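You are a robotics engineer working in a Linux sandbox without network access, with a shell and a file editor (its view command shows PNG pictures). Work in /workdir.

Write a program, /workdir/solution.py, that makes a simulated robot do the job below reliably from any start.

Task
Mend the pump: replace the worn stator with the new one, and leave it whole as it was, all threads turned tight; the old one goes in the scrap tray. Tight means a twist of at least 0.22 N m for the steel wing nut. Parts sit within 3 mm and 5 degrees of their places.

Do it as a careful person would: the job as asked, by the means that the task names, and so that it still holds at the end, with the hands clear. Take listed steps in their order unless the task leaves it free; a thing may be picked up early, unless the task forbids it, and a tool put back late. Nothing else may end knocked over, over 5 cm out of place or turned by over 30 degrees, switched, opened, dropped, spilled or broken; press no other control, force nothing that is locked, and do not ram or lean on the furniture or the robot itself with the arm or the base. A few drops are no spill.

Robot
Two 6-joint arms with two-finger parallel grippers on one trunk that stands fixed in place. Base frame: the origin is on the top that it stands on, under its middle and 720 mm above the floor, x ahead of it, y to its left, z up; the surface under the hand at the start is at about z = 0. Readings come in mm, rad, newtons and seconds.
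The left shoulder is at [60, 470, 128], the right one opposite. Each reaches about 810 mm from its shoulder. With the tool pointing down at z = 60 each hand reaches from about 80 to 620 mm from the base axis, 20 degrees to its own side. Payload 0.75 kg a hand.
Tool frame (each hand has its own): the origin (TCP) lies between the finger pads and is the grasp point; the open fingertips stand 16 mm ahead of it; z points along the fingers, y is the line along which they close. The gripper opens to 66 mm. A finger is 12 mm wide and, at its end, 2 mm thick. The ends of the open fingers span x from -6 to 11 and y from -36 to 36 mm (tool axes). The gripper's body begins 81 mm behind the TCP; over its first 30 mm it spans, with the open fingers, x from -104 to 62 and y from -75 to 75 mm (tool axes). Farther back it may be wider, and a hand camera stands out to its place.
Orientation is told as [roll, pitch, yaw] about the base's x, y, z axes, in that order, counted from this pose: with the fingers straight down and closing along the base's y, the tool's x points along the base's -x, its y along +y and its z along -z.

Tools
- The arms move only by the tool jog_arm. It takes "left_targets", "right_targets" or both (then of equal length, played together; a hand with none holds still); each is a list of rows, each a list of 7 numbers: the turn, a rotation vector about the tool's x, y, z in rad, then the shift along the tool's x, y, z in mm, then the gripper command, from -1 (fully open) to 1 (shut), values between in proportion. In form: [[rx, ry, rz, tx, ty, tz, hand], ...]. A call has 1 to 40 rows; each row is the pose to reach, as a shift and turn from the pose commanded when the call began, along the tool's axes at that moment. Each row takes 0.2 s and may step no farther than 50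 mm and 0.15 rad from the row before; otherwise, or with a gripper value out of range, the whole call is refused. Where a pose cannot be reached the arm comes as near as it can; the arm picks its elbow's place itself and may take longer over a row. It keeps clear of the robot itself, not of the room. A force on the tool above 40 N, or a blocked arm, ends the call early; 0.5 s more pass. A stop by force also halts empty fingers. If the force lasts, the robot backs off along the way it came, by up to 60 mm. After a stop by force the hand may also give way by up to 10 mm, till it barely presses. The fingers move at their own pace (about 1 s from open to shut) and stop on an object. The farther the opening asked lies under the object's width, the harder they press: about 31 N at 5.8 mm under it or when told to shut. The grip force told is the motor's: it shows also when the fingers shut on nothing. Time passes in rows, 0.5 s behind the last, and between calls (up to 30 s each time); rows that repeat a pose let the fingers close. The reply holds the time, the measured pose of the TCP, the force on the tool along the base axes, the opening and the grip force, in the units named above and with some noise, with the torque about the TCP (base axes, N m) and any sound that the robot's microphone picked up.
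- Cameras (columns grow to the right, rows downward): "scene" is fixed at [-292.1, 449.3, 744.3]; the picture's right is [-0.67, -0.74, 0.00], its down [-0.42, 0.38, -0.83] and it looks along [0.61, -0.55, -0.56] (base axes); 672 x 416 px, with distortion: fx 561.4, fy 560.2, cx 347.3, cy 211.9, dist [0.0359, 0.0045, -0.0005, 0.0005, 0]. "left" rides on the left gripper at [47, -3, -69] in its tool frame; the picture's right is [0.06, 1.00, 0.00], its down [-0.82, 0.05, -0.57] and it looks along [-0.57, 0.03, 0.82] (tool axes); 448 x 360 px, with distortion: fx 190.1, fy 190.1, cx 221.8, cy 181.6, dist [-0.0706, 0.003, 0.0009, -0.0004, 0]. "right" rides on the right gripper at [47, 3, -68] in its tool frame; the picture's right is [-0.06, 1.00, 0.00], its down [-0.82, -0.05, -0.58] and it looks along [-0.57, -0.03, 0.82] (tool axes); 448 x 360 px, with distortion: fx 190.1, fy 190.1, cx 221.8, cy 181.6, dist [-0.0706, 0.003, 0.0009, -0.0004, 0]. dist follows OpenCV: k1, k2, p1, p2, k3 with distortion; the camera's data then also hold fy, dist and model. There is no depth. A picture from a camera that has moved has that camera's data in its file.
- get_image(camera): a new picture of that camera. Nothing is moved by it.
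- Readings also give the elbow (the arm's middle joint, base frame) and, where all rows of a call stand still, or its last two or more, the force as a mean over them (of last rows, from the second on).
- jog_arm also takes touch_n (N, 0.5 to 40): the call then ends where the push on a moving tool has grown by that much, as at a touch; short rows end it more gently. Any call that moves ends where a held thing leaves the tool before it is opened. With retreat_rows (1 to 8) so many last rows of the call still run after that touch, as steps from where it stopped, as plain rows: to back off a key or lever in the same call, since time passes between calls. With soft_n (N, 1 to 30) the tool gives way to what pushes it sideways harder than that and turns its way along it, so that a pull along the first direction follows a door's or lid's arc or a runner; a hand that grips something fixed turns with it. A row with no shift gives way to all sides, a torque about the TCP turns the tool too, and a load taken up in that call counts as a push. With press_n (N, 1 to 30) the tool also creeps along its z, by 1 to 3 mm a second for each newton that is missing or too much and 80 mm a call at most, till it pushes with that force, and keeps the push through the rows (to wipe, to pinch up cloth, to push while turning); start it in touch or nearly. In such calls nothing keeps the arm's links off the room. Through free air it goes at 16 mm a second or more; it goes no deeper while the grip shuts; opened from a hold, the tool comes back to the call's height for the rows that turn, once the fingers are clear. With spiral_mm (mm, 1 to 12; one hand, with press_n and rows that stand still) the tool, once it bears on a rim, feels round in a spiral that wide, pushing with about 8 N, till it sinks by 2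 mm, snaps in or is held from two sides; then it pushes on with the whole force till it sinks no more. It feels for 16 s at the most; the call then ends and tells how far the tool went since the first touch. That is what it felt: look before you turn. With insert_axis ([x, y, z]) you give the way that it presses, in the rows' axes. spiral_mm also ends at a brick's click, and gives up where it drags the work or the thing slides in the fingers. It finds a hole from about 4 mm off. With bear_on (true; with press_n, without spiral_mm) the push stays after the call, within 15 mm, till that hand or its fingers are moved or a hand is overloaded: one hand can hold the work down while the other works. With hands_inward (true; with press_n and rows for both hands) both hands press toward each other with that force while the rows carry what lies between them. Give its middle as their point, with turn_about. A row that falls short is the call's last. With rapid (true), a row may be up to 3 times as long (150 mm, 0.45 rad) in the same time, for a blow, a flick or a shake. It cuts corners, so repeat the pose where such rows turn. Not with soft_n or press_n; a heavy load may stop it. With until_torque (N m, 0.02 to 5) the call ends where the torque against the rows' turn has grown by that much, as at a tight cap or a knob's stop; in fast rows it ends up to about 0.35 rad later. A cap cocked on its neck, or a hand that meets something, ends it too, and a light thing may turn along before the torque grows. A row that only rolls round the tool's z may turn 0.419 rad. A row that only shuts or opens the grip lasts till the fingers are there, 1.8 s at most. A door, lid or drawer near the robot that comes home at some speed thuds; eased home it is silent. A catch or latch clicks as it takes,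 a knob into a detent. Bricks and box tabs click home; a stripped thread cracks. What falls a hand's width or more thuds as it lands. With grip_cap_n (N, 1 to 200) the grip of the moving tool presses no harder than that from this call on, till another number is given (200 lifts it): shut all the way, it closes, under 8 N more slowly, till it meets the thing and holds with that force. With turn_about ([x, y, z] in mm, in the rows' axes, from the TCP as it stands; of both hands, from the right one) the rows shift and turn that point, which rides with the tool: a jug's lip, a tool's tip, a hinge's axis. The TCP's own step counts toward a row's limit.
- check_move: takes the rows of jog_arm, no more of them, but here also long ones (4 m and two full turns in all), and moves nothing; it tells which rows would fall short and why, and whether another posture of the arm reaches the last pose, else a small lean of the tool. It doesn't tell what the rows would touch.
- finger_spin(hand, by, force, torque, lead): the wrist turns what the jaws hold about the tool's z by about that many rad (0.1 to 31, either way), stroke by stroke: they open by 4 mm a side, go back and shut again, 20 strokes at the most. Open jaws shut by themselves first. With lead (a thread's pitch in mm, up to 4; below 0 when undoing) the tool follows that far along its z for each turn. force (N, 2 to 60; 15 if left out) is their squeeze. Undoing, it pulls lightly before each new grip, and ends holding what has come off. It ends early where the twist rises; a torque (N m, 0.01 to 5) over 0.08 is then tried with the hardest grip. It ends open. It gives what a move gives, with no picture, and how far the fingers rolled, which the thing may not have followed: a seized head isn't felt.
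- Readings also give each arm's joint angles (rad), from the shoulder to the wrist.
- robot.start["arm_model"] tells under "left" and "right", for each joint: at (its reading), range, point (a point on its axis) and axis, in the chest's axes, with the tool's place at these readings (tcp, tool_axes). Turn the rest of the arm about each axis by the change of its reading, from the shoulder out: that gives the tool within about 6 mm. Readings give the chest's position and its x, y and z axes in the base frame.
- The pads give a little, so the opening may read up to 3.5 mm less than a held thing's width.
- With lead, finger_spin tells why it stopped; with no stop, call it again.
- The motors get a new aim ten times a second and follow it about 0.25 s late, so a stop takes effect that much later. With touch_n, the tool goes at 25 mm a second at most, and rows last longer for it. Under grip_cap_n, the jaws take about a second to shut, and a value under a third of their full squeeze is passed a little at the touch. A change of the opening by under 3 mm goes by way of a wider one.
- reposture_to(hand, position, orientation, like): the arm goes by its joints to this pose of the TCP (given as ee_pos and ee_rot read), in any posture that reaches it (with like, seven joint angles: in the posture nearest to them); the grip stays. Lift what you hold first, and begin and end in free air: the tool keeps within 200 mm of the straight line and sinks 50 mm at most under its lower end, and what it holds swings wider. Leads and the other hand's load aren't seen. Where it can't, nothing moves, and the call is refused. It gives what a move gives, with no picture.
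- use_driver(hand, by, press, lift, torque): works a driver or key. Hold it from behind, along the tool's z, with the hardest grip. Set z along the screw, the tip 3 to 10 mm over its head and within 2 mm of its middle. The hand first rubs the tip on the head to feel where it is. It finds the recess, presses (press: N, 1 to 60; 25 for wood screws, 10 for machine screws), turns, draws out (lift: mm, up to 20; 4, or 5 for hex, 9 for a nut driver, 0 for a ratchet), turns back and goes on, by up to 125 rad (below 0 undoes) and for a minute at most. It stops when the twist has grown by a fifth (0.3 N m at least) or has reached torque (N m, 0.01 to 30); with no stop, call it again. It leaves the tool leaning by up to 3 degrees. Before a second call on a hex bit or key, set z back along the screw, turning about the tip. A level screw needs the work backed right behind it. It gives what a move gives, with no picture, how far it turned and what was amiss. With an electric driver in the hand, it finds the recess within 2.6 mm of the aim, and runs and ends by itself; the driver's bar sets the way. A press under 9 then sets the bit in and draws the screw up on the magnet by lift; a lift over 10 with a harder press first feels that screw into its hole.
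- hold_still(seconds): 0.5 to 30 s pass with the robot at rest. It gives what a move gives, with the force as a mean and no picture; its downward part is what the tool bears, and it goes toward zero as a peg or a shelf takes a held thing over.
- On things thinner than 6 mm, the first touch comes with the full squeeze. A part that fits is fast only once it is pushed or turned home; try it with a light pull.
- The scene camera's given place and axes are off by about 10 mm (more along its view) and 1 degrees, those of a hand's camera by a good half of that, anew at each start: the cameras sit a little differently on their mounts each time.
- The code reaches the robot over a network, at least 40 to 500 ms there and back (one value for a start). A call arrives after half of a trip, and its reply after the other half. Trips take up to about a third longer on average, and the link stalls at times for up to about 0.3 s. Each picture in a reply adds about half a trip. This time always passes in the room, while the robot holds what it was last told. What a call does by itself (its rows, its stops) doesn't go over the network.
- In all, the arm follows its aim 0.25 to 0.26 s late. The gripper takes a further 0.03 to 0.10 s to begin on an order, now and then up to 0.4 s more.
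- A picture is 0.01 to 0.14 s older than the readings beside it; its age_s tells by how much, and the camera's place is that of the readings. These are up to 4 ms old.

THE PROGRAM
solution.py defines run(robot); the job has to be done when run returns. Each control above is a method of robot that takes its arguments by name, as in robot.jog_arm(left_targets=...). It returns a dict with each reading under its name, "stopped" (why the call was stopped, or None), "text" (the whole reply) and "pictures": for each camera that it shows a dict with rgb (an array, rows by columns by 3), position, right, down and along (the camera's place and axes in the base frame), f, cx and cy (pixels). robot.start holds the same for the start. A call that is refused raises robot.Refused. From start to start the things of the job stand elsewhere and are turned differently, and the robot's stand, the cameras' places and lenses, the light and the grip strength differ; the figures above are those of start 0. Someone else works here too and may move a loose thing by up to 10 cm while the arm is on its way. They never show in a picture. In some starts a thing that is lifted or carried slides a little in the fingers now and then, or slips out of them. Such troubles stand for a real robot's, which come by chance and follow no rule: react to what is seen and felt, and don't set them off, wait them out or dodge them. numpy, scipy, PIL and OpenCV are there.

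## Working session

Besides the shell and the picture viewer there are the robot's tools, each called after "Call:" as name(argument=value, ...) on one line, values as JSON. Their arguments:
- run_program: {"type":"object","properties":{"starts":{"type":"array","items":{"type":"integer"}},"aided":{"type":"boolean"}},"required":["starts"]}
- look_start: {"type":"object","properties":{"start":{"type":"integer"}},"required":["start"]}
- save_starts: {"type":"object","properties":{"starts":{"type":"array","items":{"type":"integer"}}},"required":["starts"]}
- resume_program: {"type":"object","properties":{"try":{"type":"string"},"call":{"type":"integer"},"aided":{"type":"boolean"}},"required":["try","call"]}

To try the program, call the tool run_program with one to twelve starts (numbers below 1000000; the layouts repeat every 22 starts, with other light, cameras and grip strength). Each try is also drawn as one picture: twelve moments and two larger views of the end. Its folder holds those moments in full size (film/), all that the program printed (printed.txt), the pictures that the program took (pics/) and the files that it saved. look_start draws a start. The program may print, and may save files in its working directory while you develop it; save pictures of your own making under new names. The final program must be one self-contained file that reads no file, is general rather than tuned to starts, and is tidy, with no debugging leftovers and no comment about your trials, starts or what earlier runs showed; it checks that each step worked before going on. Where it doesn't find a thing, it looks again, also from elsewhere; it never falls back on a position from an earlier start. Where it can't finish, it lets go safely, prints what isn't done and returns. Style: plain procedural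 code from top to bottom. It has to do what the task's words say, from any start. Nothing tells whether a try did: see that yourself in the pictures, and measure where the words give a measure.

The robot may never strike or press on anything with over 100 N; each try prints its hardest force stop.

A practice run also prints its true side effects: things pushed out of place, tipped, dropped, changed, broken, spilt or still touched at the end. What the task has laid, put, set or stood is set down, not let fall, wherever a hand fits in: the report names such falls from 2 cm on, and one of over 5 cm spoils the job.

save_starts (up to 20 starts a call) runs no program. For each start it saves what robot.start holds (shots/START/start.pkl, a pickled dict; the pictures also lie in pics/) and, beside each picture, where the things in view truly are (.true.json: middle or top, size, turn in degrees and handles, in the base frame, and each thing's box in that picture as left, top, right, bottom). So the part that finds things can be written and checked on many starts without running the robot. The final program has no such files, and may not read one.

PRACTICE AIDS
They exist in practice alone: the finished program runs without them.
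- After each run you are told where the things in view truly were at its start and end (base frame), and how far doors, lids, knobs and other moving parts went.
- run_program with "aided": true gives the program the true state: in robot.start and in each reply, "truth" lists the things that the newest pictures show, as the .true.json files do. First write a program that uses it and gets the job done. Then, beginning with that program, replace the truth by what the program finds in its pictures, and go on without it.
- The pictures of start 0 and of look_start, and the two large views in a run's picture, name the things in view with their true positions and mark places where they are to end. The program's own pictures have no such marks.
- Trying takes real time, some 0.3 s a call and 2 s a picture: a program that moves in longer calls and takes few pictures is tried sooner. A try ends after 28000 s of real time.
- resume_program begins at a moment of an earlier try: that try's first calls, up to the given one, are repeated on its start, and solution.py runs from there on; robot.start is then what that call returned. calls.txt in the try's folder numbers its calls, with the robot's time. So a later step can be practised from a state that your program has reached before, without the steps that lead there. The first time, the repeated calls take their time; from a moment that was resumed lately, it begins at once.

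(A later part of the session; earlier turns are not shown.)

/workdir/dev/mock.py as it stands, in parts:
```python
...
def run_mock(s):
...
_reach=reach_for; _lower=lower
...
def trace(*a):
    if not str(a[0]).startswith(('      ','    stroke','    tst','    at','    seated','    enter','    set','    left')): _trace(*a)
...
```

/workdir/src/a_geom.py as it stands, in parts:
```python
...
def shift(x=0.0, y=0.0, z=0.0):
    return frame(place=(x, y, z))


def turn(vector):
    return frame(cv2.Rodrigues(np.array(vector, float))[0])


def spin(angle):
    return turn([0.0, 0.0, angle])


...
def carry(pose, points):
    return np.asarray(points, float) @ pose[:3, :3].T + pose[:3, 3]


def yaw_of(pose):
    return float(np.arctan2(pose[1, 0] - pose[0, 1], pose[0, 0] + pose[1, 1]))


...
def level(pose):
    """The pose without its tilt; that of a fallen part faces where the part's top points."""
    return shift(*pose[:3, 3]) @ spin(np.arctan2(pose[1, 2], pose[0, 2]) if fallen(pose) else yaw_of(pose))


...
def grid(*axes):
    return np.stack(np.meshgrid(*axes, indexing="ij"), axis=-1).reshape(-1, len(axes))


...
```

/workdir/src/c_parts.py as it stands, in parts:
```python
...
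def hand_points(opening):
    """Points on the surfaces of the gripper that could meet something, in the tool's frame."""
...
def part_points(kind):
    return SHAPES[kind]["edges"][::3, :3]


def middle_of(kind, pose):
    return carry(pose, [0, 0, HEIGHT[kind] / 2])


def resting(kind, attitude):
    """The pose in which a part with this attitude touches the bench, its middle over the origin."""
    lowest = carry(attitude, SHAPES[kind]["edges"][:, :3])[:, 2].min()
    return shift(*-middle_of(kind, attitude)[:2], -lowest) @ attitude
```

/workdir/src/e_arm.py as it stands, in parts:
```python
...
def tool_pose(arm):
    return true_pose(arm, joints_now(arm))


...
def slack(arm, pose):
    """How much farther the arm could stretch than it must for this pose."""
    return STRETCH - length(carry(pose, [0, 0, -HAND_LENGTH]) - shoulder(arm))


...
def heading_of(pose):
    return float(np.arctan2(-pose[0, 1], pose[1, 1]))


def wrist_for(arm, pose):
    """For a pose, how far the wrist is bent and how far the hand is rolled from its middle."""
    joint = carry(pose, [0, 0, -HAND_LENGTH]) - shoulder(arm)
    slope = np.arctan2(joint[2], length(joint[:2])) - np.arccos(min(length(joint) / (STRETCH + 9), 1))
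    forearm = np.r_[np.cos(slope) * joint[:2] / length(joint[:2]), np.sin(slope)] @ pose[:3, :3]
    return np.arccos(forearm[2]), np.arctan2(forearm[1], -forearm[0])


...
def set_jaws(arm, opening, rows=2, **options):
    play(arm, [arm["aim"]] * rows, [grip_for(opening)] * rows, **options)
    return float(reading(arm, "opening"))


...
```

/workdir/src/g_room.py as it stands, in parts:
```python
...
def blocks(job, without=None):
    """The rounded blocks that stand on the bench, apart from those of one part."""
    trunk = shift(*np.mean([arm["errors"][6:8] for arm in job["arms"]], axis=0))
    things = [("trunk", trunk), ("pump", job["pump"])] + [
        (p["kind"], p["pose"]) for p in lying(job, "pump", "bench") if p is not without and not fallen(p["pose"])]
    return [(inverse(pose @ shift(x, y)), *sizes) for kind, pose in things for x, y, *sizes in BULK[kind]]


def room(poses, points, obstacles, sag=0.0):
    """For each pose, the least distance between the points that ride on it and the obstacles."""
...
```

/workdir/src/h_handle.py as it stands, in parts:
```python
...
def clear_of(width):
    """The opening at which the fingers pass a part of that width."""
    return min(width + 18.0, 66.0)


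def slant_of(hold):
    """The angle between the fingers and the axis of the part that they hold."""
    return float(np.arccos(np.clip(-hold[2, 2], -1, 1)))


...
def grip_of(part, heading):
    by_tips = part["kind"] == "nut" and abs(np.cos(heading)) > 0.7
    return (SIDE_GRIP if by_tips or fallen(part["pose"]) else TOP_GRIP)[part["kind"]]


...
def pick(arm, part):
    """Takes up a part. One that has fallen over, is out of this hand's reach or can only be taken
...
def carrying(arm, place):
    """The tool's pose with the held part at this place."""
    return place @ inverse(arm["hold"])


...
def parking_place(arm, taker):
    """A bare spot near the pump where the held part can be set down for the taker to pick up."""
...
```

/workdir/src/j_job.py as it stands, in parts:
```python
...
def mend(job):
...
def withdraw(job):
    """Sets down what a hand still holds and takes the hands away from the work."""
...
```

```bash
cd /workdir; for f in lib x2 hooks mock t_any t_grasp build rep pv mont holds; do echo "### $f"; cat dev/$f.py; done
```

```text
### lib
import glob,os,pickle,sys,json
TRACE=[sys.stdout]
def trace(*a):
    import numpy as np
    def g(v):
        if isinstance(v,(float,np.floating)): return f'{v:.2f}'
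        if isinstance(v,(np.ndarray,tuple)): return '['+' '.join(f'{x:.1f}' for x in np.ravel(v))+']'
        return str(v)
    print(*[g(v) for v in a],flush=True,file=TRACE[0])
def keep_picture(arm,picture): pass
for _f in sorted(glob.glob('/workdir/src/*.py')):
    exec(compile(open(_f).read(),_f,'exec'))
np.set_printoptions(suppress=True,precision=2,linewidth=200)
sys.path.insert(0,'/workdir/dev')
from mont import mont
def draw(picture,scene,scale=3,crop=None,cols=((0,0,255),(255,0,0),(0,160,0),(255,0,255),(0,200,200),(255,255,0),(0,128,255))):
    im=cv2.resize(picture['rgb'][:,:,::-1].copy(),None,fx=scale,fy=scale,interpolation=cv2.INTER_CUBIC)
    seen=in_sight(picture,scene); allp=[]
    for k,((b,T),e) in enumerate(zip(scene,seen)):
        if not len(e): continue
        px=project(picture,carry(T,e[:,:3])); allp.append(px)
        for u,v in (px+0.5)*scale-0.5: cv2.circle(im,(int(round(u*16)),int(round(v*16))),16,cols[k%len(cols)],-1,cv2.LINE_AA,4)
    if crop and allp:
        a=np.vstack(allp); c=(a.min(0)+a.max(0))/2*scale
        w,h=crop; x0=int(np.clip(c[0]-w/2,0,im.shape[1]-w)); y0=int(np.clip(c[1]-h/2,0,im.shape[0]-h))
        im=im[y0:y0+h,x0:x0+w]
    return im
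def loadpic(path):
    d=json.load(open(path[:-4]+'.json')); d['rgb']=cv2.imread(path)[:,:,::-1].copy(); return d
### x2
import os
os.environ['OMP_NUM_THREADS']='1'; os.environ['OPENBLAS_NUM_THREADS']='1'
exec(open('/workdir/dev/lib.py').read())
exec(open('/workdir/dev/hooks.py').read())
### hooks
PL=[]; STEP=[0]; FIRST=[0]
def keep_picture(arm,picture):
    PL.append(dict(t=arm['job']['reply']['time_s'],hand=arm['name'],camera=picture['camera'],mount=arm['mount'],opening=opening_of(arm),hold=arm['hold'] if arm['held'] else None,held=arm['held'] and arm['held']['name'],
       pump=arm['job']['pump'],parts={k:dict(p) for k,p in arm['job']['parts'].items()},pic={k:v for k,v in picture.items() if k in('rgb','f','fy','cx','cy','dist','camera','blind')}))
def truth_of(arm,part):
    tr=[t for t in arm['job']['reply'].get('truth') or [] if part['name'].split()[-1] in t['name'] and 'centre' in t and (part['kind']!='stator' or t['name']==part['name'])]
    if not tr: return ''
    t=min(tr,key=lambda t:length(np.array(t['centre'])-tool_pose(arm)[:3,3]))
    return f"T{[int(v) for v in t['centre'][:2]]} foot {t['foot_top_z'][0]:.0f} yaw {t['yaw']:.0f} tilt {t['tilt']}"
def save(job,name):
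    r=job.pop('robot'); rp=job['reply']; job['reply']={k:v for k,v in rp.items() if k!='pictures'}
    pickle.dump(job,open(name,'wb')); job['robot']=r; job['reply']=rp
def stepped(f):
    def g(a,*rest):
        job=a.get('job',a); STEP[0]+=1
        if STEP[0]<FIRST[0]: return
        save(job,f'state_{STEP[0]}.pkl'); trace('STEP',STEP[0],f.__name__,rest[0]['name'] if rest and isinstance(rest[0],dict) else '','time',job['reply']['time_s'])
        return f(a,*rest)
    return g
transfer=stepped(transfer); tighten_in_turn=stepped(tighten_in_turn)
_run=run
def drive(robot,resume=None):
    global new_job,calibrate,locate_pump,survey
    TRACE[0]=open('trace.txt','w')
    if resume:
        job=pickle.load(open(resume[0],'rb')); job['robot']=robot; FIRST[0]=resume[1]
        if 'left_ee_pos' in robot.start: job['reply']=robot.start
        job.setdefault('clutter',np.zeros((0,3))); job['to_do']=list('abcde')
        for p in job['parts'].values():
            p.setdefault('barred',[])
        new_job=lambda r:job; calibrate=locate_pump=survey=lambda j:None
    try: _run(robot)
    except Exception as e:
        import traceback; traceback.print_exc(file=sys.stdout)
    pickle.dump(PL,open('pl.pkl','wb'))
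_call=call
def call(job,tool,**a):
    r=_call(job,tool,**a)
    for l in r.get('text','').splitlines():
        if 'sound' in l.lower() or 'hear' in l.lower(): trace('!! SOUND',l[:200])
    if r.get('stopped') and 'torque grew' not in r['stopped']: trace('!! STOPPED',r['stopped'][:300])
    return r

def all_truth(job):  # ALLTRUTH
    return '; '.join(f"{t['name']} {[int(v) for v in t['centre']]} yaw {t['yaw']:.0f} tilt {t['tilt']}" for t in job['reply'].get('truth') or [] if 'centre' in t and 'mould' not in t['name'] and 'leaflet' not in t['name'])
_recover=recover
def recover(arm):
    trace('!! LOST',arm['held']['name'],'time',arm['job']['reply']['time_s'],'tool',tool_pose(arm)[:3,3],all_truth(arm['job']))
    save(arm['job'],f"lost_{int(arm['job']['reply']['time_s'])}.pkl")
    return _recover(arm)
_find_again=find_again
def find_again(arm,picture,part):
    trace('!! MISSING',part['name'],part['pose'][:3,3],all_truth(arm['job']))
    return _find_again(arm,picture,part)
SLANT=[False]
_plan=plan_grasp
def plan_grasp(arm,part):
    g=_plan(arm,part)
    if SLANT[0] and part['where']=='bench' and not part.get('slanted'):
        part['slanted']=True; rng=np.random.default_rng(int(arm['job']['reply']['time_s']*10))
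        for _ in range(30):
            h=g+[rng.choice([-0.3,0,0.3]) if part['kind']=='nut' else 0,rng.choice([-0.34,0.34,0.17,-0.17]),rng.choice([-0.34,0,0.34,0.17]) if part['kind']=='nut' else 0]
            if grasp_room(arm,part,h)>12 and slack(arm,shift(z=clear_by(part)+10)@grasp_pose(part,*h))>0: trace('!! SLANT',part['name'],np.degrees(h-g)); return h
    return g
### mock
# kinematic stand-in for checking the planner and the code paths (no pictures, no contacts)
import os; os.environ['OPENBLAS_NUM_THREADS']='1'
exec(open('/workdir/dev/x2.py').read())
import time
class Robot:
    class Refused(Exception): pass
    def __init__(s,start): s.start=start; s.r={k:v for k,v in start.items() if k!='pictures'}; s.r['stopped']=None; s.r['text']=''; s.calls=0
    def jog_arm(s,left_targets=None,right_targets=None,**o):
        rows=left_targets or right_targets; arm=s.job['arms'][0 if left_targets else 1]; n=arm['name']; s.calls+=1
        prev=np.zeros(6); assert len(rows)<=40
        for r in rows:
            d=untwist(inverse(twist(prev))@twist(np.array(r[:6]))); pure=abs(r[0])+abs(r[1])<1e-9
            assert length(d[3:])<=50 and length(d[:3])<=(0.419 if pure else 0.15),(d,)
            prev=np.array(r[:6])
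            q=motor_joints(arm,arm['aim']@twist(prev)); T=chain(arm,q)[0]
            s.r[n+'_joint angles']=[q[0],q[1],0,*q[2:]]; s.job['reply']=s.r
            miss=length(gap(T,arm['aim']@twist(prev))[3:])
            if miss>2 or abs(q[5])>2.97 or q[2]<0.2: print('!! reach',n,miss,q)
        s.r[n+'_ee_pos']=T[:3,3]; s.r[n+'_ee_rot']=Rotation.from_matrix(T[:3,:3]@DOWN.T).as_euler('xyz')
        s.r[n+'_opening']=max(33*(1-rows[-1][6]),s.width); s.r['time_s']+=0.2*len(rows)+0.8
        s.r[n+'_contact_force']=[0,0,0]; s.r[n+'_wrist_torque']=[0,0,0.5]
        return s.r
def run_mock(s):
    global look,in_place,sight_held,recognise,reach_for,lower,held_fast
    d=pickle.load(open(f'/workdir/shots/{s}/start.pkl','rb')); R=Robot(d); job=new_job(R); R.job=job; R.width=0
    tr={e['name']:e for c in('scene','left','right') for e in json.load(open(f'/workdir/shots/{s}/pics/000_{c}.true.json'))['things']}
    job['pump']=shift(*tr['worn stator']['centre'][:2])
    for p in lying(job,'pump'): p['pose']=seat_of(job,p)
    job['parts']['new'].update(pose=shift(*tr['new stator']['centre'][:2]),where='bench')
    job['parts']['tray'].update(pose=shift(*(tr['scrap tray'].get('top') or tr['scrap tray']['centre'])[:2])@spin(np.radians(tr['scrap tray']['yaw'])),where='bench')
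    for a in job['arms']: move(a,resting_pose(a))
    print('=== start',s,'pump',job['pump'][:2,3],'new',job['parts']['new']['pose'][:2,3],'tray',job['parts']['tray']['pose'][:2,3])
    global CUR; CUR=R
    job['clutter']=grid(np.arange(425,580,12),np.arange(-420,-175,12),[0]); STEP[0]=0; t=time.time()
    mend(job); withdraw(job); trace('   cpu',time.time()-t)
    print('total',job['reply']['time_s'],R.calls)
_reach=reach_for; _lower=lower
look=hand_picture=lambda arm:None
in_place=lambda *a:True; sight_held=lambda *a:True; recognise=lambda *a:True
calibrate=locate_pump=survey=lambda j:None; anywhere=lambda *a:True; save=lambda *a:None
def tighten(arm,nut): grip_nut(arm,nut); leave_nut(arm,nut); return 0.1
def reach_for(arm,part):
    CUR.width=WIDTH[part['kind']]; ok=_reach(arm,part); lean=lean_for(arm,part)
    trace('  GRIP',part['name'],arm['name'],part['pose'][:3,3],'head',np.degrees(heading_of(tool_pose(arm))),'lean',lean,'wrist',wrist(arm),'room',room([tool_pose(arm)],hand_points(APPROACH[part['kind']]),blocks(arm['job'],part))[0],'slack',slack(arm,tool_pose(arm)))
    return ok
_letgo=let_go
def let_go(arm,where):
    part=arm['held']; _letgo(arm,where)
    trace('  RELEASE',part['name'],where,'head',np.degrees(heading_of(tool_pose(arm))),'room',room([tool_pose(arm)],hand_points(APPROACH[part['kind']]),blocks(arm['job'],part))[0])
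def lower(arm,goal,limit=6,beyond=-1): return _lower(arm,goal)
held_fast=lambda arm:arm['held'] is not None
_trace=trace
def trace(*a):
    if not str(a[0]).startswith(('      ','    stroke','    tst','    at','    seated','    enter','    set','    left')): _trace(*a)
for s in sys.argv[1:]: run_mock(int(s))
### t_any
import os; os.environ['OPENBLAS_NUM_THREADS']='1'
exec(open('/workdir/dev/lib.py').read())
import time
from multiprocessing import Pool
def trace(*a):
    if 'recognise' in a[0]: LAST[:]=[a[3]]
LAST=[0]
def work(d):
    PL=pickle.load(open(d+'/pl.pkl','rb')); job=pickle.load(open(d+'/state_5.pkl','rb')); out=[]; rng=np.random.default_rng(1)
    for k,e in enumerate(PL):
        job['parts']={n:dict(p,not_at=[]) for n,p in e['parts'].items()}
        arm=dict(job['arms'][e['hand']=='right'],job=job,mount=e['mount'],hold=e['hold'],held=next((p for p in job['parts'].values() if p['name']==e['held']),None))
        for n in sys.argv[1].split(','):
            for name,p in job['parts'].items():
                if n not in name or p['where']!='bench': continue
                pic=dict(e['pic']); T=p['pose'].copy()
                sc=viewed(pic,[(SHAPES[p['kind']],T)]); seen=in_sight(pic,sc+screens(arm,pic,others(job,p)))[0]
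                if len(seen)<0.9*len(facing(sc)[0]): continue
                dist=length(pic['camera'][:3,3]-T[:3,3])
                if dist>520 or rng.random()>float(sys.argv[2]): continue
                a=rng.uniform(0,7); p['pose']=shift(80*np.cos(a),80*np.sin(a))@T; t=time.time()
                ok=anywhere(arm,pic,p); err=length(p['pose'][:2,3]-T[:2,3]); m=LAST[0]; t=time.time()-t
                p.update(pose=T,where='bench'); true=match_part(pic,p,T,screens(arm,pic,others(job,p)))[0]
                out.append((d[-3:],k,name,dist,ok,err,m,true,t))
    return out
if __name__=='__main__':
    res=sum(Pool(8).map(work,sys.argv[3:]),[]); pickle.dump(res,open('/tmp/any.pkl','wb'))
    for lo,hi in ((0,200),(200,300),(300,360),(360,420),(420,520)):
        r=[x for x in res if lo<=x[3]<hi]
        if r: print(lo,hi,len(r),'found',sum(x[4] and x[5]<12 for x in r),'wrong',sum(x[4] and x[5]>=12 for x in r),'true>0.6',sum(x[7]>0.6 for x in r),'cpu %.1f'%np.mean([x[8] for x in r]))
    for x in res:
        if (x[4] and x[5]>=12) or (not x[4] and x[7]>0.6 and x[3]<420): print(*[round(v,2) if isinstance(v,float) else v for v in x])
### t_grasp
import os; os.environ['OPENBLAS_NUM_THREADS']='1'
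exec(open('/workdir/dev/lib.py').read())
import time
job=pickle.load(open('/workdir/runs/026_start110/state_9.pkl','rb'))
for p in job['parts'].values(): p['barred']=[]
rng=np.random.default_rng(0)
for name,an in (('right nut',1),('left nut',0),('ring',1),('flange',1),('new',0)):
    part=job['parts'][name]; arm=job['arms'][an]; keep=dict(part); res=[]; t=time.time()
    if name=='ring': job['parts']['flange']['where']='hand'; job['parts']['ring']['where']='bench'
    if name=='new': job['parts']['new']['where']='bench'
    part['where']='bench'
    while len(res)<60:
        part['pose']=job['pump']@shift(rng.uniform(-140,140),rng.uniform(-150,150) if 'nut' not in name else arm['side']*rng.uniform(-20,150))@spin(rng.uniform(-3.14,3.14))
        free=room([part['pose']],part_points(part['kind']),blocks(job,part))[0]
        if free<4 or free>50 or slack(arm,shift(z=40)@grasp_pose(part,0.0))<0: continue
        g=plan_grasp(arm,part); res.append((free,grasp_room(arm,part,g),*np.degrees(g),wrist_for(arm,grasp_pose(part,*g)),slack(arm,shift(z=clear_by(part))@grasp_pose(part,*g)),*(inverse(job['pump'])@part['pose'])[:2,3]))
    res=np.array(res); print(name,'cpu',(time.time()-t)/60,'slanted',np.mean(np.hypot(res[:,3],res[:,4])>8),'room<8:',(res[:,1]<8).sum()); print(res[np.argsort(res[:,1])[:6]])
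    part.update(keep)
    if name=='flange': job['parts']['flange']['where']='hand'; job['parts']['ring']['where']='hand'
### build
# builds the single-file program: python3 dev/build.py out.py
import glob,sys,re
head='''"""Mends the pump: takes it apart, scraps the worn stator, fits the new one and closes it again.

The bolted-down pump is the landmark. Its edges in the hand cameras' pictures tell where each hand
truly is, and the edges of the parts tell where those lie, on the bench, on the pump or in the
fingers. Every grip and every fit is checked, and is tried again if it has not worked.
"""

'''
parts=[]
for f in sorted(glob.glob('/workdir/src/*.py')):
    parts.append(''.join(l for l in open(f) if '#dev' not in l).strip('\n')+'\n')
s=head+'\n\n'.join(parts)
assert not re.search(r'trace|keep_picture|truth_of|pickle|open\(',s),re.search(r'.*(trace|keep_picture|truth_of|pickle|open\().*',s).group(0)
compile(s,'solution','exec')
open(sys.argv[1],'w').write(s)
print(len(s.splitlines()),'lines; longest',max(map(len,s.splitlines())),'; over 110:',sum(len(l)>110 for l in s.splitlines()))
### rep
# anomalies in traces: rep.py runs/026*
import sys,re,os
import numpy as np
for d in sys.argv[1:]:
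    f=d+'/trace.txt' if os.path.exists(d+'/trace.txt') else d+'/printed.txt'
    L=open(f).read().splitlines(); print('==',d); step=''
    looks=[];rec=[];held=[];rooms=[];tq=[]
    for i,l in enumerate(L):
        w=l.split()
        if not w: continue
        if w[0]=='STEP': step=w[1]; continue
        flag=False
        if w[0]=='!!' or 'slipped' in l or 'Stopped' in l: flag=True
        if w[0]=='mount' and float(w[2])<0.8: flag=True
        if w[0]=='look' and 'too little' not in l:
            looks.append(float(w[3])); flag=float(w[3])<0.62
        m=re.match(r'\s+recognise (.*?) (\d+) (\d\.\d\d)',l)
        if m:
            rec.append(float(m[3])); flag=float(m[3])<0.66 and step!=''
        m=re.match(r'\s+held (.*?) (True|False) (\d\.\d\d) \[(.*?)\] \[(.*?)\]',l)
        if m:
            held.append(float(m[3])); flag=float(m[3])<0.68 or np.abs(np.array(m[5].split(),float)).max()>3
        if w[0]=='travel':
            r=float(re.search(r'room (\S+)',l)[1]); rooms.append(r); flag=r<10
        if w[0]=='enter': flag=not l.strip().startswith('enter [0.0 0.0]') or ('enter' in ' '.join(L[i+1:i+25]))
        if l.strip().startswith('at grip'): flag=abs(float(w[2]))>2.5 or abs(float(w[3]))>3 or abs(float(w[4]))>2.8
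        if l.strip().startswith('set down'): flag=abs(float(w[2]))>3
        if w[0]=='tstroke': flag=abs(float(w[4])-14.3)>2
        if w[0]=='stroke': flag=abs(float(w[3])-14.3)>2
        if w[0]=='turned': tq.append(float(w[1]))
        if flag: print(f'  s{step}:{i}',l.strip()[:210])
    print('  min look %.2f rec %.2f held %.2f room %.1f'%(min(looks+[9]),min([r for r in rec if r>0.6]+[9]),min(held+[9]),min(rooms+[99])),'turned',tq)
### pv
# view stored looks with overlays: pv.py run k1 k2 ...
exec(open('/workdir/dev/lib.py').read())
PL=pickle.load(open(f'/workdir/runs/{sys.argv[1]}/pl.pkl','rb'))
print([(k,l['t'],l['hand'][0]) for k,l in enumerate(PL)])
ims=[]
for k in sys.argv[2:]:
    l=PL[int(k)]; p=l['pic']
    sc=[(SHAPES['pump'],l['pump'])]+[(SHAPES[q['kind']],q['pose']) for q in l['parts'].values() if q['where'] in('pump','bench','tray')]
    sc=viewed(p,sc)
    if l['held']: sc.append((SHAPES[[q for q in l['parts'].values() if q['name']==l['held']][0]['kind']],inverse(l['mount'])@l['hold']))
    im=draw(p,sc,2); cv2.putText(im,f"{k} t={l['t']}",(5,20),0,0.7,(0,255,255),2); ims.append(im)
if ims: mont(ims,'/tmp/m.png',2,1.0)
### mont
import sys,cv2,numpy as np,glob,os
def mont(files,out,cols=3,scale=1.0,crop=None):
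    ims=[]
    for f in files:
        im=cv2.imread(f) if isinstance(f,str) else f
        if crop: im=im[crop[1]:crop[3],crop[0]:crop[2]]
        im=cv2.resize(im,None,fx=scale,fy=scale,interpolation=cv2.INTER_CUBIC if scale>=1 else cv2.INTER_AREA)
        if isinstance(f,str): cv2.putText(im,os.path.basename(f)[:-4],(3,14),0,0.5,(0,255,255),1)
        ims.append(im)
    h=max(i.shape[0] for i in ims); w=max(i.shape[1] for i in ims)
    rows=(len(ims)+cols-1)//cols
    M=np.zeros((rows*h,cols*w,3),np.uint8)
    for k,im in enumerate(ims):
        M[k//cols*h:k//cols*h+im.shape[0],k%cols*w:k%cols*w+im.shape[1]]=im
    cv2.imwrite(out,M)
if __name__=='__main__':
    mont(sys.argv[4:],sys.argv[1],int(sys.argv[2]),float(sys.argv[3]))
### holds
import sys,re,os
for d in sys.argv[1:]:
    f=d+'/trace.txt' if os.path.exists(d+'/trace.txt') else d+'/printed.txt'
    out=''
    for l in open(f):
        if l.startswith('STEP'): out+=' |'+l.split()[1]+':'
        m=re.match(r'\s+held (.*?) (True|False) (\d\.\d\d) \[(.*?)\] \[(.*?)\]',l)
        if m and float(m[3])>0.6: x,y,z=m[4].split(); out+=f' {float(z):.0f}'
        if l.startswith('!! LOST'): out+=' LOST'
        if l.startswith('!! MISS'): out+=' MOVED'
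    print(d[5:],out)
```

```bash
cd /workdir; cat > /tmp/ed.py <<'E'
import re
s=open('/workdir/dev/hooks.py').read()
s=s.replace("job.setdefault('clutter',np.zeros((0,3))); job['to_do']=list('abcde')","upgrade(job)")
s=s.replace("_run=run\n","""def upgrade(job):
    c=job.get('clutter',np.zeros((0,3)))
    if not isinstance(c,KDTree): job['clutter']=KDTree(np.array(c)[:,:2])
    job['to_do']=list('abcde')
    for a in job['arms']:
        if a['held'] and 'width' not in a: a['width']=TOP_GRIP[a['held']['kind']][2]
_run=run
""")
i=s.index("SLANT=[False]")
s=s[:i]+'''# chaos: CHAOS maps a part's name to (step, how); the fingers open part-way along a route, away from the pump
CHAOS={}
_steer=steer
def steer(arm,goal):
    part=arm['held']
    if part and CHAOS.get(part['name'],(None,))[0]==STEP[0]:
        _,frac,height,lean=CHAOS.pop(part['name']); job=arm['job']
        place=parking_place(arm,arm)
        _steer(arm,shift(z=height)@carrying(arm,place@turn([lean,lean*frac,0])))
        trace('!! CHAOS',part['name'],(tool_pose(arm)@arm['hold'])[:3,3])
        set_jaws(arm,clear_of(arm['width']),rows=3); set_jaws(arm,0,rows=3)
    return _steer(arm,goal)
'''
open('/workdir/dev/hooks.py','w').write(s)
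s=open('/workdir/dev/mock.py').read()
s=s.replace("job['clutter']=grid(np.arange(425,580,12),np.arange(-420,-175,12),[0])","job['clutter']=KDTree(grid(np.arange(425,580,12),np.arange(-420,-175,12)))")
i=s.index("def reach_for"); j=s.index("def lower")
s=s[:i]+'''_come=come_over
def come_over(arm,part,heading,lean):
    CUR.width=0; ok=_come(arm,part,heading,lean); CUR.width=grip_of(part,heading)[2]; return ok
def reach_for(arm,part):
    ok=_reach(arm,part)
    trace('  GRIP',ok,part['name'],arm['name'],part['pose'][:3,3],'head',np.degrees(heading_of(tool_pose(arm))),'wrist',wrist_for(arm,tool_pose(arm)),'room',room([tool_pose(arm)],hand_points(clear_of(CUR.width)),blocks(arm['job'],part))[0],'slack',slack(arm,tool_pose(arm)),'lowest',carry(tool_pose(arm),hand_points(clear_of(CUR.width)))[:,2].min())
    return ok
_letgo=let_go
def let_go(arm,where):
    part=arm['held']; tilt=np.degrees(np.arccos((tool_pose(arm)@arm['hold'])[2,2])); _letgo(arm,where)
    trace('  RELEASE',part['name'],where,'tilt',tilt,'lean',np.degrees(np.arccos(-tool_pose(arm)[2,2])),'head',np.degrees(heading_of(tool_pose(arm))),'room',room([tool_pose(arm)],hand_points(clear_of(arm['width'])),blocks(arm['job'],part))[0],'lowest',carry(tool_pose(arm),hand_points(clear_of(arm['width'])))[:,2].min())
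'''+s[j:]
s=s.replace("for s in sys.argv[1:]: run_mock(int(s))","if __name__=='__main__' and 'NOMAIN' not in globals():\n    for s in sys.argv[1:]: run_mock(int(s))")
s=s.replace("def run_mock(s):","def run_mock(s,work=None):").replace("    mend(job); withdraw(job);","    (work or mend)(job); withdraw(job);")
open('/workdir/dev/mock.py','w').write(s)
E
python3 /tmp/ed.py; mkdir -p /tmp/mk; cd /tmp/mk; time python3 /workdir/dev/mock.py 0 2>&1 | grep -v travel | cut -c1-200
```

```text
=== start 0 pump [277.   0.] new [370. 200.] tray [ 219. -249.]
STEP 1 transfer left wing nut time 6.00
    grasp left wing nut left [-90.0 0.0] room 4.11 wrist [1.5 0.5]
    shut 14.30 14.30 
  GRIP True left wing nut left [277.0 62.0 140.0] head -90.00 wrist [1.5 0.5] room 3.98 slack 78.68 lowest 143.35
    parking 129.95 [157.0 108.0 0.0] [-30.0 0.0] wrist [0.9 0.4]
  RELEASE left wing nut bench tilt 0.00 lean 0.00 head -95.94 room 27.70 lowest 3.92
STEP 2 transfer right wing nut time 94.00
    grasp right wing nut right [90.0 0.0] room 4.11 wrist [1.5 -0.5]
    shut 14.30 14.30 
  GRIP True right wing nut right [277.0 -62.0 140.0] head 90.00 wrist [1.5 -0.5] room 3.98 slack 78.64 lowest 143.35
    parking 127.32 [145.0 -120.0 0.0] [-150.0 0.0] wrist [0.9 -1.2]
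  RELEASE right wing nut bench tilt 0.00 lean 0.00 head 144.06 room 35.52 lowest 3.92
STEP 3 transfer outlet flange time 184.20
    grasp outlet flange right [0.0 0.0] room 24.00 wrist [1.7 1.1]
    shut 31.20 31.20 
  GRIP True outlet flange right [277.0 0.0 128.0] head 0.00 wrist [1.7 1.1] room 24.69 slack 23.93 lowest 152.69
    parking 114.99 [421.0 -48.0 0.0] [-30.0 0.0] wrist [1.4 1.4]
  RELEASE outlet flange bench tilt 0.00 lean 0.00 head -30.00 room 47.52 lowest 24.80
STEP 4 transfer seal ring time 226.20
    grasp seal ring right [60.0 0.0] room 8.90 wrist [1.6 0.1]
    shut 50.80 50.80 
  GRIP True seal ring right [277.0 0.0 116.0] head 60.00 wrist [1.6 0.1] room 8.65 slack 35.02 lowest 121.08
    parking 118.22 [133.0 -36.0 0.0] [30.0 0.0] wrist [1.1 -0.2]
  RELEASE seal ring bench tilt 0.00 lean 0.00 head 90.00 room 12.94 lowest 5.63
STEP 5 transfer worn stator time 263.20
    grasp worn stator right [60.0 5.7] room 13.74 wrist [1.3 0.1]
    shut 51.00 51.00 
  GRIP True worn stator right [277.0 0.0 44.0] head 60.00 wrist [1.3 0.1] room 13.80 slack 65.68 lowest 92.58
  RELEASE worn stator bench tilt 0.00 lean 5.73 head 60.00 room 26.21 lowest 52.57
STEP 6 transfer new stator time 317.20
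    grasp new stator left [315.0 5.7] room 84.41 wrist [1.0 0.1]
    shut 51.00 51.00 
  GRIP True new stator left [370.0 200.0 0.0] head -45.00 wrist [1.0 0.1] room 84.41 slack 180.98 lowest 48.70
  RELEASE new stator pump tilt 0.00 lean 5.73 head -60.00 room 14.42 lowest 93.25
STEP 7 transfer seal ring time 367.40
    grasp seal ring right [45.0 0.0] room 18.00 wrist [1.1 0.1]
    shut 50.80 50.80 
  GRIP True seal ring right [133.0 -36.0 0.0] head 75.00 wrist [1.1 0.1] room 18.00 slack 143.75 lowest 5.30
  RELEASE seal ring pump tilt 0.00 lean 0.00 head 60.00 room 9.15 lowest 121.90
STEP 8 transfer outlet flange time 409.00
    grasp outlet flange right [0.0 0.0] room 47.52 wrist [1.4 1.4]
    shut 31.20 31.20 
  GRIP True outlet flange right [421.0 -48.0 0.0] head -30.00 wrist [1.4 1.4] room 47.52 slack 29.30 lowest 24.70
  RELEASE outlet flange pump tilt 0.00 lean 0.00 head 0.00 room 25.34 lowest 153.34
STEP 9 transfer right wing nut time 451.00
    grasp right wing nut right [-90.0 0.0] room 26.90 wrist [0.9 -0.8]
    shut 14.30 14.30 
  GRIP True right wing nut right [145.0 -120.0 0.0] head 120.00 wrist [0.9 -0.8] room 26.90 slack 224.45 lowest 3.35
STEP 10 transfer left wing nut time 555.80
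    grasp left wing nut left [-90.0 0.0] room 22.80 wrist [0.9 0.8]
    shut 14.30 14.30 
  GRIP True left wing nut left [157.0 108.0 0.0] head -120.00 wrist [0.9 0.8] room 22.80 slack 210.26 lowest 3.35
STEP 11 tighten_in_turn  time 664.20
    grasp left wing nut left [-90.0 0.0] room 3.90 wrist [1.5 -0.2]
    shut 14.30 14.30 
  GRIP True left wing nut left [277.0 62.0 140.4] head -51.27 wrist [1.5 -0.2] room 3.75 slack 78.44 lowest 143.75
    grasp right wing nut right [-90.0 0.0] room 3.95 wrist [1.5 -0.2]
    shut 14.30 14.30 
  GRIP True right wing nut right [277.0 -62.0 140.4] head 72.75 wrist [1.5 -0.2] room 3.80 slack 78.40 lowest 143.75
    grasp left wing nut left [-90.0 0.0] room 3.90 wrist [1.5 -0.2]
    shut 14.30 14.30 
  GRIP True left wing nut left [277.0 62.0 140.4] head -51.27 wrist [1.5 -0.2] room 3.75 slack 78.44 lowest 143.75
   cpu 40.76
total 743.2000000000015 424
real	0m41.774s
user	0m40.993s
sys	0m0.688s
```

```bash
cd /workdir; cat > dev/t_fallen.py <<'E'
# fallen parts in the kinematic mock: t_fallen.py start name count seed
NOMAIN=1
exec(open('/workdir/dev/mock.py').read())
st,name,n,seed=int(sys.argv[1]),sys.argv[2],int(sys.argv[3]),int(sys.argv[4]); rng=np.random.default_rng(seed)
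_lg=let_go
def let_go(arm,where):
    part=arm['held']; pose=tool_pose(arm)@arm['hold']; _lg(arm,where); kind=part['kind']
    if np.arccos(min(pose[2,2],1))>RIGHTING[kind]+0.05 and kind in ON_SIDE:
        az=np.arctan2(pose[1,2],pose[0,2]); part['pose']=shift(*middle_of(kind,pose)[:2])@spin(az)@resting(kind,turn([0,ON_SIDE[kind][0][0],0])@spin(ON_SIDE[kind][0][1]))
def work(job):
    part=job['parts'][name]; kind=part['kind']
    arm=job['arms'][0 if name in('new','left nut') else 1]
    for k in ('left nut','right nut')+(('flange',) if kind!='nut' else ())+(('ring','worn') if kind=='stator' else ()): job['parts'][k]['where']=None
    for k in range(n):
        while True:
            tilt,yaw=ON_SIDE[kind][rng.integers(len(ON_SIDE[kind]))]
            part.update(where='bench',pose=job['pump']@shift(rng.uniform(-150,150),arm['side']*rng.uniform(-60,220))@spin(rng.uniform(-3.14,3.14))@resting(kind,turn([0,tilt,0])@spin(yaw)))
            free=room([part['pose']],part_points(kind),blocks(job,part))[0]
            if free>2: break
        print('--- case',k,middle_of(kind,part['pose']),'az %.0f free %.0f'%(np.degrees(yaw_of(level(part['pose']))),free))
        t=time.time()
        try: pick(arm,part); print('    DONE slant %.0f'%np.degrees(slant_of(arm['hold'])),'cpu %.0f'%(time.time()-t))
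        except Unfinished as e: print('    FAIL',e)
        for a in job['arms']: a['held']=None
        part['where']=None; CUR.width=0
run_mock(st,work)
E
cd /tmp/mk; time python3 /workdir/dev/t_fallen.py 0 new 8 1 2>&1 | grep -v "travel\|shut" | cut -c1-200
```

```text
=== start 0 pump [277.   0.] new [370. 200.] tray [ 219. -249.]
--- case 0 [280.55 206.13  25.86] az -128 free 68
    grasp new stator left [180.0 -37.2] room 80.23 wrist [1.0 -0.9]
  GRIP True new stator left [302.7 234.5 25.8] head 51.96 wrist [1.0 -0.9] room 80.28 slack 251.47 lowest 12.07
    parking 130.50 [409.0 60.0 0.0] [-90.0 15.6] wrist [0.7 1.4]
  RELEASE new stator bench tilt 15.57 lean 37.24 head -90.00 room 40.05 lowest 28.04
    grasp new stator left [45.0 5.7] room 22.31 wrist [1.2 -0.1]
  GRIP True new stator left [409.0 69.7 0.0] head -45.00 wrist [1.2 -0.1] room 22.31 slack 66.32 lowest 48.71
    DONE slant 6 cpu 6
--- case 1 [411.59  27.31  25.86] az -28 free 14
    grasp new stator left [0.0 0.0] room 18.11 wrist [1.4 -0.4]
  GRIP True new stator left [379.7 44.0 25.8] head -27.59 wrist [1.4 -0.4] room 18.60 slack 19.76 lowest 12.69
    parking 128.93 [277.0 168.0 0.0] [0.0 90.0] wrist [1.0 -0.9]
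  RELEASE new stator bench tilt 89.95 lean 0.00 head 0.00 room 27.39 lowest 12.59
    grasp new stator left [0.0 -37.2] room 27.05 wrist [1.5 -0.6]
  GRIP True new stator left [241.0 168.0 25.8] head 0.00 wrist [1.5 -0.6] room 27.05 slack 136.24 lowest 12.07
    parking 130.50 [409.0 60.0 0.0] [-90.0 15.5] wrist [0.7 1.4]
  RELEASE new stator bench tilt 15.47 lean 37.24 head -90.00 room 40.05 lowest 28.01
    grasp new stator left [45.0 5.7] room 22.30 wrist [1.2 -0.1]
  GRIP True new stator left [409.0 69.6 0.0] head -45.00 wrist [1.2 -0.1] room 22.29 slack 66.28 lowest 48.71
    DONE slant 6 cpu 11
--- case 2 [135.27 150.98  25.86] az 14 free 59
    grasp new stator left [0.0 -37.2] room 25.51 wrist [1.2 -0.8]
  GRIP True new stator left [100.3 142.4 25.8] head 13.72 wrist [1.2 -0.8] room 25.82 slack 241.85 lowest 12.07
    parking 130.50 [409.0 60.0 0.0] [-90.0 15.5] wrist [0.7 1.4]
  RELEASE new stator bench tilt 15.47 lean 37.24 head -90.00 room 40.05 lowest 28.01
    grasp new stator left [45.0 5.7] room 22.30 wrist [1.2 -0.1]
  GRIP True new stator left [409.0 69.6 0.0] head -45.00 wrist [1.2 -0.1] room 22.29 slack 66.28 lowest 48.71
    DONE slant 6 cpu 7
--- case 3 [225.92 160.76  25.86] az -71 free 25
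    grasp new stator left [0.0 14.3] room 23.74 wrist [0.6 0.2]
  GRIP True new stator left [214.1 194.8 25.8] head -70.81 wrist [0.6 0.2] room 23.75 slack 277.89 lowest 11.81
    parking 128.54 [133.0 84.0 0.0] [60.0 90.0] wrist [0.8 1.0]
  RELEASE new stator bench tilt 89.95 lean 14.23 head -120.00 room 28.23 lowest 11.76
    grasp new stator left [0.0 -37.2] room 34.55 wrist [0.6 -1.3]
  GRIP True new stator left [115.0 52.8 25.8] head 60.00 wrist [0.6 -1.3] room 34.83 slack 283.03 lowest 12.07
    parking 130.50 [409.0 60.0 0.0] [-90.0 15.5] wrist [0.7 1.4]
  RELEASE new stator bench tilt 15.47 lean 37.24 head -90.00 room 40.05 lowest 28.02
    grasp new stator left [45.0 5.7] room 22.30 wrist [1.2 -0.1]
  GRIP True new stator left [409.0 69.6 0.0] head -45.00 wrist [1.2 -0.1] room 22.29 slack 66.28 lowest 48.71
    DONE slant 6 cpu 9
--- case 4 [188.04  13.45  25.86] az 90 free 8
    grasp new stator left [180.0 14.3] room -8.81 wrist [0.8 0.4]
  GRIP True new stator left [188.1 -22.6 25.8] head -89.91 wrist [0.8 0.4] room -8.80 slack 157.64 lowest 11.81
    parking 128.54 [133.0 84.0 0.0] [60.0 90.0] wrist [0.8 1.0]
  RELEASE new stator bench tilt 89.95 lean 14.32 head -120.00 room 28.42 lowest 11.76
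    grasp new stator left [0.0 -37.2] room 34.55 wrist [0.6 -1.3]
  GRIP True new stator left [115.0 52.8 25.8] head 60.00 wrist [0.6 -1.3] room 34.83 slack 283.03 lowest 12.07
    parking 130.50 [409.0 60.0 0.0] [-90.0 15.5] wrist [0.7 1.4]
  RELEASE new stator bench tilt 15.47 lean 37.24 head -90.00 room 40.05 lowest 28.02
    grasp new stator left [45.0 5.7] room 22.30 wrist [1.2 -0.1]
  GRIP True new stator left [409.0 69.6 0.0] head -45.00 wrist [1.2 -0.1] room 22.29 slack 66.28 lowest 48.71
    DONE slant 6 cpu 10
--- case 5 [415.5  142.94  25.86] az 15 free 52
    grasp new stator left [0.0 -37.2] room 76.50 wrist [1.8 -0.8]
  GRIP True new stator left [380.7 133.7 25.8] head 14.83 wrist [1.8 -0.8] room 76.54 slack 32.99 lowest 12.07
    parking 130.50 [409.0 60.0 0.0] [-90.0 15.5] wrist [0.7 1.4]
  RELEASE new stator bench tilt 15.47 lean 37.24 head -90.00 room 40.05 lowest 28.01
    grasp new stator left [45.0 5.7] room 22.30 wrist [1.2 -0.1]
  GRIP True new stator left [409.0 69.6 0.0] head -45.00 wrist [1.2 -0.1] room 22.29 slack 66.28 lowest 48.71
    DONE slant 6 cpu 4
--- case 6 [360.   111.64  25.86] az 150 free 17
    grasp new stator left [0.0 -25.8] room 5.93 wrist [0.5 2.4]
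  GRIP True new stator left [391.2 93.7 25.8] head 150.15 wrist [0.5 2.4] room 5.93 slack 205.91 lowest 11.63
    parking 129.37 [277.0 168.0 0.0] [0.0 90.0] wrist [1.3 -0.6]
  RELEASE new stator bench tilt 89.95 lean 25.78 head 0.00 room 27.02 lowest 11.52
    grasp new stator left [0.0 -37.2] room 27.05 wrist [1.5 -0.6]
  GRIP True new stator left [241.0 168.0 25.8] head 0.00 wrist [1.5 -0.6] room 27.05 slack 136.24 lowest 12.07
    parking 130.50 [409.0 60.0 0.0] [-90.0 15.5] wrist [0.7 1.4]
  RELEASE new stator bench tilt 15.47 lean 37.24 head -90.00 room 40.05 lowest 28.01
    grasp new stator left [45.0 5.7] room 22.30 wrist [1.2 -0.1]
  GRIP True new stator left [409.0 69.6 0.0] head -45.00 wrist [1.2 -0.1] room 22.29 slack 66.28 lowest 48.71
    DONE slant 6 cpu 11
--- case 7 [138.88  88.    25.86] az -15 free 38
    grasp new stator left [180.0 14.3] room 26.07 wrist [1.2 2.2]
  GRIP True new stator left [104.0 97.1 25.8] head 165.37 wrist [1.2 2.2] room 26.07 slack 172.28 lowest 11.81
    parking 128.54 [133.0 84.0 0.0] [60.0 90.0] wrist [0.8 1.0]
  RELEASE new stator bench tilt 89.95 lean 14.32 head -120.00 room 28.42 lowest 11.76
    grasp new stator left [0.0 -37.2] room 34.55 wrist [0.6 -1.3]
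  GRIP True new stator left [115.0 52.8 25.8] head 60.00 wrist [0.6 -1.3] room 34.83 slack 283.04 lowest 12.07
    parking 130.50 [409.0 60.0 0.0] [-90.0 15.5] wrist [0.7 1.4]
  RELEASE new stator bench tilt 15.47 lean 37.24 head -90.00 room 40.05 lowest 28.02
    grasp new stator left [45.0 5.7] room 22.30 wrist [1.2 -0.1]
  GRIP True new stator left [409.0 69.6 0.0] head -45.00 wrist [1.2 -0.1] room 22.29 slack 66.28 lowest 48.71
    DONE slant 6 cpu 13
   cpu 70.47
total 747.0000000000032 498
real	1m11.839s
user	1m9.768s
sys	0m1.734s
```

```bash
cd /tmp/mk; time python3 /workdir/dev/t_fallen.py 0 "right nut" 8 1 2>&1 | grep -v "travel\|shut" | cut -c1-200
```

```text
=== start 0 pump [277.   0.] new [370. 200.] tray [ 219. -249.]
--- case 0 [412.14  19.64   7.95] az 161 free 34
    grasp right wing nut left [180.0 0.0] room 18.89 wrist [1.4 -0.6]
  GRIP True right wing nut left [423.0 16.0 7.9] head -18.57 wrist [1.4 -0.6] room 18.89 slack 20.11 lowest 1.60
    parking 128.38 [157.0 120.0 0.0] [60.0 90.0] wrist [0.9 0.6]
  RELEASE right wing nut bench tilt 89.95 lean 0.00 head -108.54 room 26.72 lowest 2.02
    grasp right wing nut left [0.0 -37.2] room 31.67 wrist [0.5 -1.2]
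  GRIP True right wing nut left [153.3 109.1 7.9] head 71.46 wrist [0.5 -1.2] room 31.85 slack 331.06 lowest -0.21
    parking 128.15 [421.0 36.0 0.0] [-90.0 15.5] wrist [0.6 1.2]
  RELEASE right wing nut bench tilt 15.47 lean 37.24 head -78.54 room 19.50 lowest 10.43
    grasp right wing nut left [90.0 0.0] room 38.13 wrist [1.4 -0.9]
  GRIP True right wing nut left [420.4 39.0 0.0] head 0.00 wrist [1.4 -0.9] room 37.98 slack 27.15 lowest 3.35
    parking 133.40 [145.0 -48.0 0.0] [180.0 0.0] wrist [1.3 0.2]
  RELEASE right wing nut bench tilt 0.00 lean 0.00 head -90.00 room 25.08 lowest 3.76
    grasp right wing nut right [-90.0 0.0] room 25.22 wrist [1.0 -0.2]
  GRIP True right wing nut right [145.0 -48.0 0.0] head 90.00 wrist [1.0 -0.2] room 25.22 slack 155.89 lowest 3.35
    DONE slant 0 cpu 25
--- case 1 [417.98 -84.5    7.95] az -138 free 61
    grasp right wing nut right [180.0 0.0] room 25.83 wrist [1.2 0.1]
  GRIP True right wing nut right [426.6 -76.8 7.9] head 41.78 wrist [1.2 0.1] room 25.82 slack 65.37 lowest 1.60
    parking 126.44 [133.0 -120.0 0.0] [-150.0 90.0] wrist [0.9 1.0]
  RELEASE right wing nut bench tilt 89.95 lean 0.00 head 18.54 room 28.26 lowest 2.02
    grasp right wing nut right [0.0 -37.2] room 22.40 wrist [0.8 -1.0]
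  GRIP True right wing nut right [143.9 -116.4 7.9] head -161.46 wrist [0.8 -1.0] room 22.54 slack 281.76 lowest -0.22
    parking 123.88 [133.0 -132.0 0.0] [0.0 15.5] wrist [0.9 2.1]
  RELEASE right wing nut bench tilt 15.47 lean 37.24 head 11.46 room 22.46 lowest 10.43
    grasp right wing nut right [72.8 0.0] room 30.45 wrist [0.9 0.1]
  GRIP True right wing nut right [130.0 -132.6 0.0] head 72.81 wrist [0.9 0.1] room 30.45 slack 239.36 lowest 3.35
    DONE slant 0 cpu 22
--- case 2 [ 314.05 -157.47    7.95] az 41 free 34
    grasp right wing nut right [0.0 -37.2] room 7.80 wrist [1.8 0.1]
  GRIP True right wing nut right [305.3 -165.0 7.9] head 40.66 wrist [1.8 0.1] room 7.80 slack 57.93 lowest -0.21
    parking 123.88 [133.0 -132.0 0.0] [0.0 15.5] wrist [0.9 2.1]
  RELEASE right wing nut bench tilt 15.47 lean 37.24 head 11.46 room 22.45 lowest 10.43
    grasp right wing nut right [72.8 0.0] room 30.45 wrist [0.9 0.1]
  GRIP True right wing nut right [130.0 -132.6 0.0] head 72.81 wrist [0.9 0.1] room 30.45 slack 239.36 lowest 3.35
    DONE slant 0 cpu 11
--- case 3 [138.88 -88.     7.95] az -15 free 63
    grasp right wing nut right [0.0 14.3] room 16.58 wrist [1.0 1.9]
  GRIP True right wing nut right [127.8 -85.1 7.9] head -14.63 wrist [1.0 1.9] room 16.59 slack 193.00 lowest 0.54
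    parking 123.44 [121.0 -120.0 0.0] [-150.0 90.0] wrist [1.1 -2.3]
  RELEASE right wing nut bench tilt 89.95 lean 14.32 head -161.46 room 26.57 lowest 0.95
    grasp right wing nut right [0.0 -37.2] room 22.18 wrist [0.9 -1.0]
  GRIP True right wing nut right [131.9 -116.4 7.9] head -161.46 wrist [0.9 -1.0] room 22.32 slack 279.41 lowest -0.22
    parking 123.88 [133.0 -132.0 0.0] [0.0 15.5] wrist [0.9 2.1]
  RELEASE right wing nut bench tilt 15.47 lean 37.24 head 11.46 room 22.46 lowest 10.43
    grasp right wing nut right [72.8 0.0] room 30.45 wrist [0.9 0.1]
  GRIP True right wing nut right [130.0 -132.6 0.0] head 72.81 wrist [0.9 0.1] room 30.45 slack 239.36 lowest 3.35
    DONE slant 0 cpu 15
--- case 4 [ 145.7  -119.57    7.95] az 127 free 51
    grasp right wing nut right [0.0 0.0] room 25.78 wrist [0.9 -0.9]
  GRIP True right wing nut right [152.6 -128.8 7.9] head 126.88 wrist [0.9 -0.9] room 25.79 slack 219.45 lowest 1.60
    parking 127.30 [133.0 -72.0 0.0] [-120.0 90.0] wrist [1.0 -2.6]
  RELEASE right wing nut bench tilt 89.95 lean 0.00 head -131.46 room 27.45 lowest 2.02
    grasp right wing nut right [0.0 -37.2] room 27.44 wrist [0.5 -1.3]
  GRIP True right wing nut right [140.6 -63.4 7.9] head -131.46 wrist [0.5 -1.3] room 27.44 slack 296.75 lowest -0.21
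    parking 123.88 [133.0 -132.0 0.0] [0.0 15.5] wrist [0.9 2.1]
  RELEASE right wing nut bench tilt 15.47 lean 37.24 head 11.46 room 22.45 lowest 10.43
    grasp right wing nut right [72.8 0.0] room 30.45 wrist [0.9 0.1]
  GRIP True right wing nut right [130.0 -132.6 0.0] head 72.81 wrist [0.9 0.1] room 30.45 slack 239.36 lowest 3.35
    DONE slant 0 cpu 18
--- case 5 [ 280.27 -150.85    7.95] az -127 free 24
    grasp right wing nut right [180.0 14.3] room -12.12 wrist [0.6 0.1]
  GRIP True right wing nut right [287.1 -141.6 7.9] head 53.32 wrist [0.6 0.1] room -12.12 slack 253.13 lowest 0.54
    parking 129.22 [133.0 -72.0 0.0] [-120.0 90.0] wrist [0.7 0.8]
  RELEASE right wing nut bench tilt 89.95 lean 14.32 head 48.54 room 24.09 lowest 0.96
    grasp right wing nut right [0.0 -37.2] room 27.44 wrist [0.5 -1.3]
  GRIP True right wing nut right [140.6 -63.4 7.9] head -131.46 wrist [0.5 -1.3] room 27.44 slack 296.75 lowest -0.21
    parking 123.88 [133.0 -132.0 0.0] [0.0 15.5] wrist [0.9 2.1]
  RELEASE right wing nut bench tilt 15.47 lean 37.24 head 11.46 room 22.45 lowest 10.43
    grasp right wing nut right [72.8 0.0] room 30.45 wrist [0.9 0.1]
  GRIP True right wing nut right [130.0 -132.6 0.0] head 72.81 wrist [0.9 0.1] room 30.45 slack 239.36 lowest 3.35
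    DONE slant 0 cpu 20
--- case 6 [ 331.99 -160.39    7.95] az -111 free 41
    grasp right wing nut right [180.0 0.0] room -1.63 wrist [1.0 -0.4]
  GRIP True right wing nut right [336.1 -149.6 7.9] head 69.04 wrist [1.0 -0.4] room -1.64 slack 177.01 lowest 1.60
    parking 126.44 [133.0 -120.0 0.0] [-150.0 90.0] wrist [0.9 1.0]
  RELEASE right wing nut bench tilt 89.95 lean 0.00 head 18.54 room 28.27 lowest 2.02
    grasp right wing nut right [0.0 -37.2] room 22.40 wrist [0.8 -1.0]
  GRIP True right wing nut right [143.9 -116.4 7.9] head -161.46 wrist [0.8 -1.0] room 22.54 slack 281.76 lowest -0.22
    parking 123.88 [133.0 -132.0 0.0] [0.0 15.5] wrist [0.9 2.1]
  RELEASE right wing nut bench tilt 15.47 lean 37.24 head 11.46 room 22.46 lowest 10.43
    grasp right wing nut right [72.8 0.0] room 30.45 wrist [0.9 0.1]
  GRIP True right wing nut right [130.0 -132.6 0.0] head 72.81 wrist [0.9 0.1] room 30.45 slack 239.36 lowest 3.35
    DONE slant 0 cpu 21
--- case 7 [ 385.39 -185.43    7.95] az -10 free 64
    grasp right wing nut right [0.0 0.0] room 39.61 wrist [1.0 0.9]
  GRIP True right wing nut right [374.1 -183.4 7.9] head -10.11 wrist [1.0 0.9] room 40.18 slack 149.77 lowest 1.60
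    parking 129.13 [157.0 -84.0 0.0] [-150.0 90.0] wrist [1.0 -2.5]
  RELEASE right wing nut bench tilt 89.95 lean 0.00 head -138.54 room 29.00 lowest 2.02
    grasp right wing nut right [0.0 -37.2] room 32.12 wrist [0.5 -1.3]
  GRIP True right wing nut right [165.6 -76.4 7.9] head -138.54 wrist [0.5 -1.3] room 32.23 slack 297.31 lowest -0.22
    parking 123.88 [133.0 -132.0 0.0] [0.0 15.5] wrist [0.9 2.1]
  RELEASE right wing nut bench tilt 15.47 lean 37.24 head 11.46 room 22.45 lowest 10.43
    grasp right wing nut right [72.8 0.0] room 30.45 wrist [0.9 0.1]
  GRIP True right wing nut right [130.0 -132.6 0.0] head 72.81 wrist [0.9 0.1] room 30.45 slack 239.36 lowest 3.35
    DONE slant 0 cpu 18
   cpu 150.48
total 837.0000000000048 524
real	2m31.895s
user	2m18.159s
sys	0m2.860s
```

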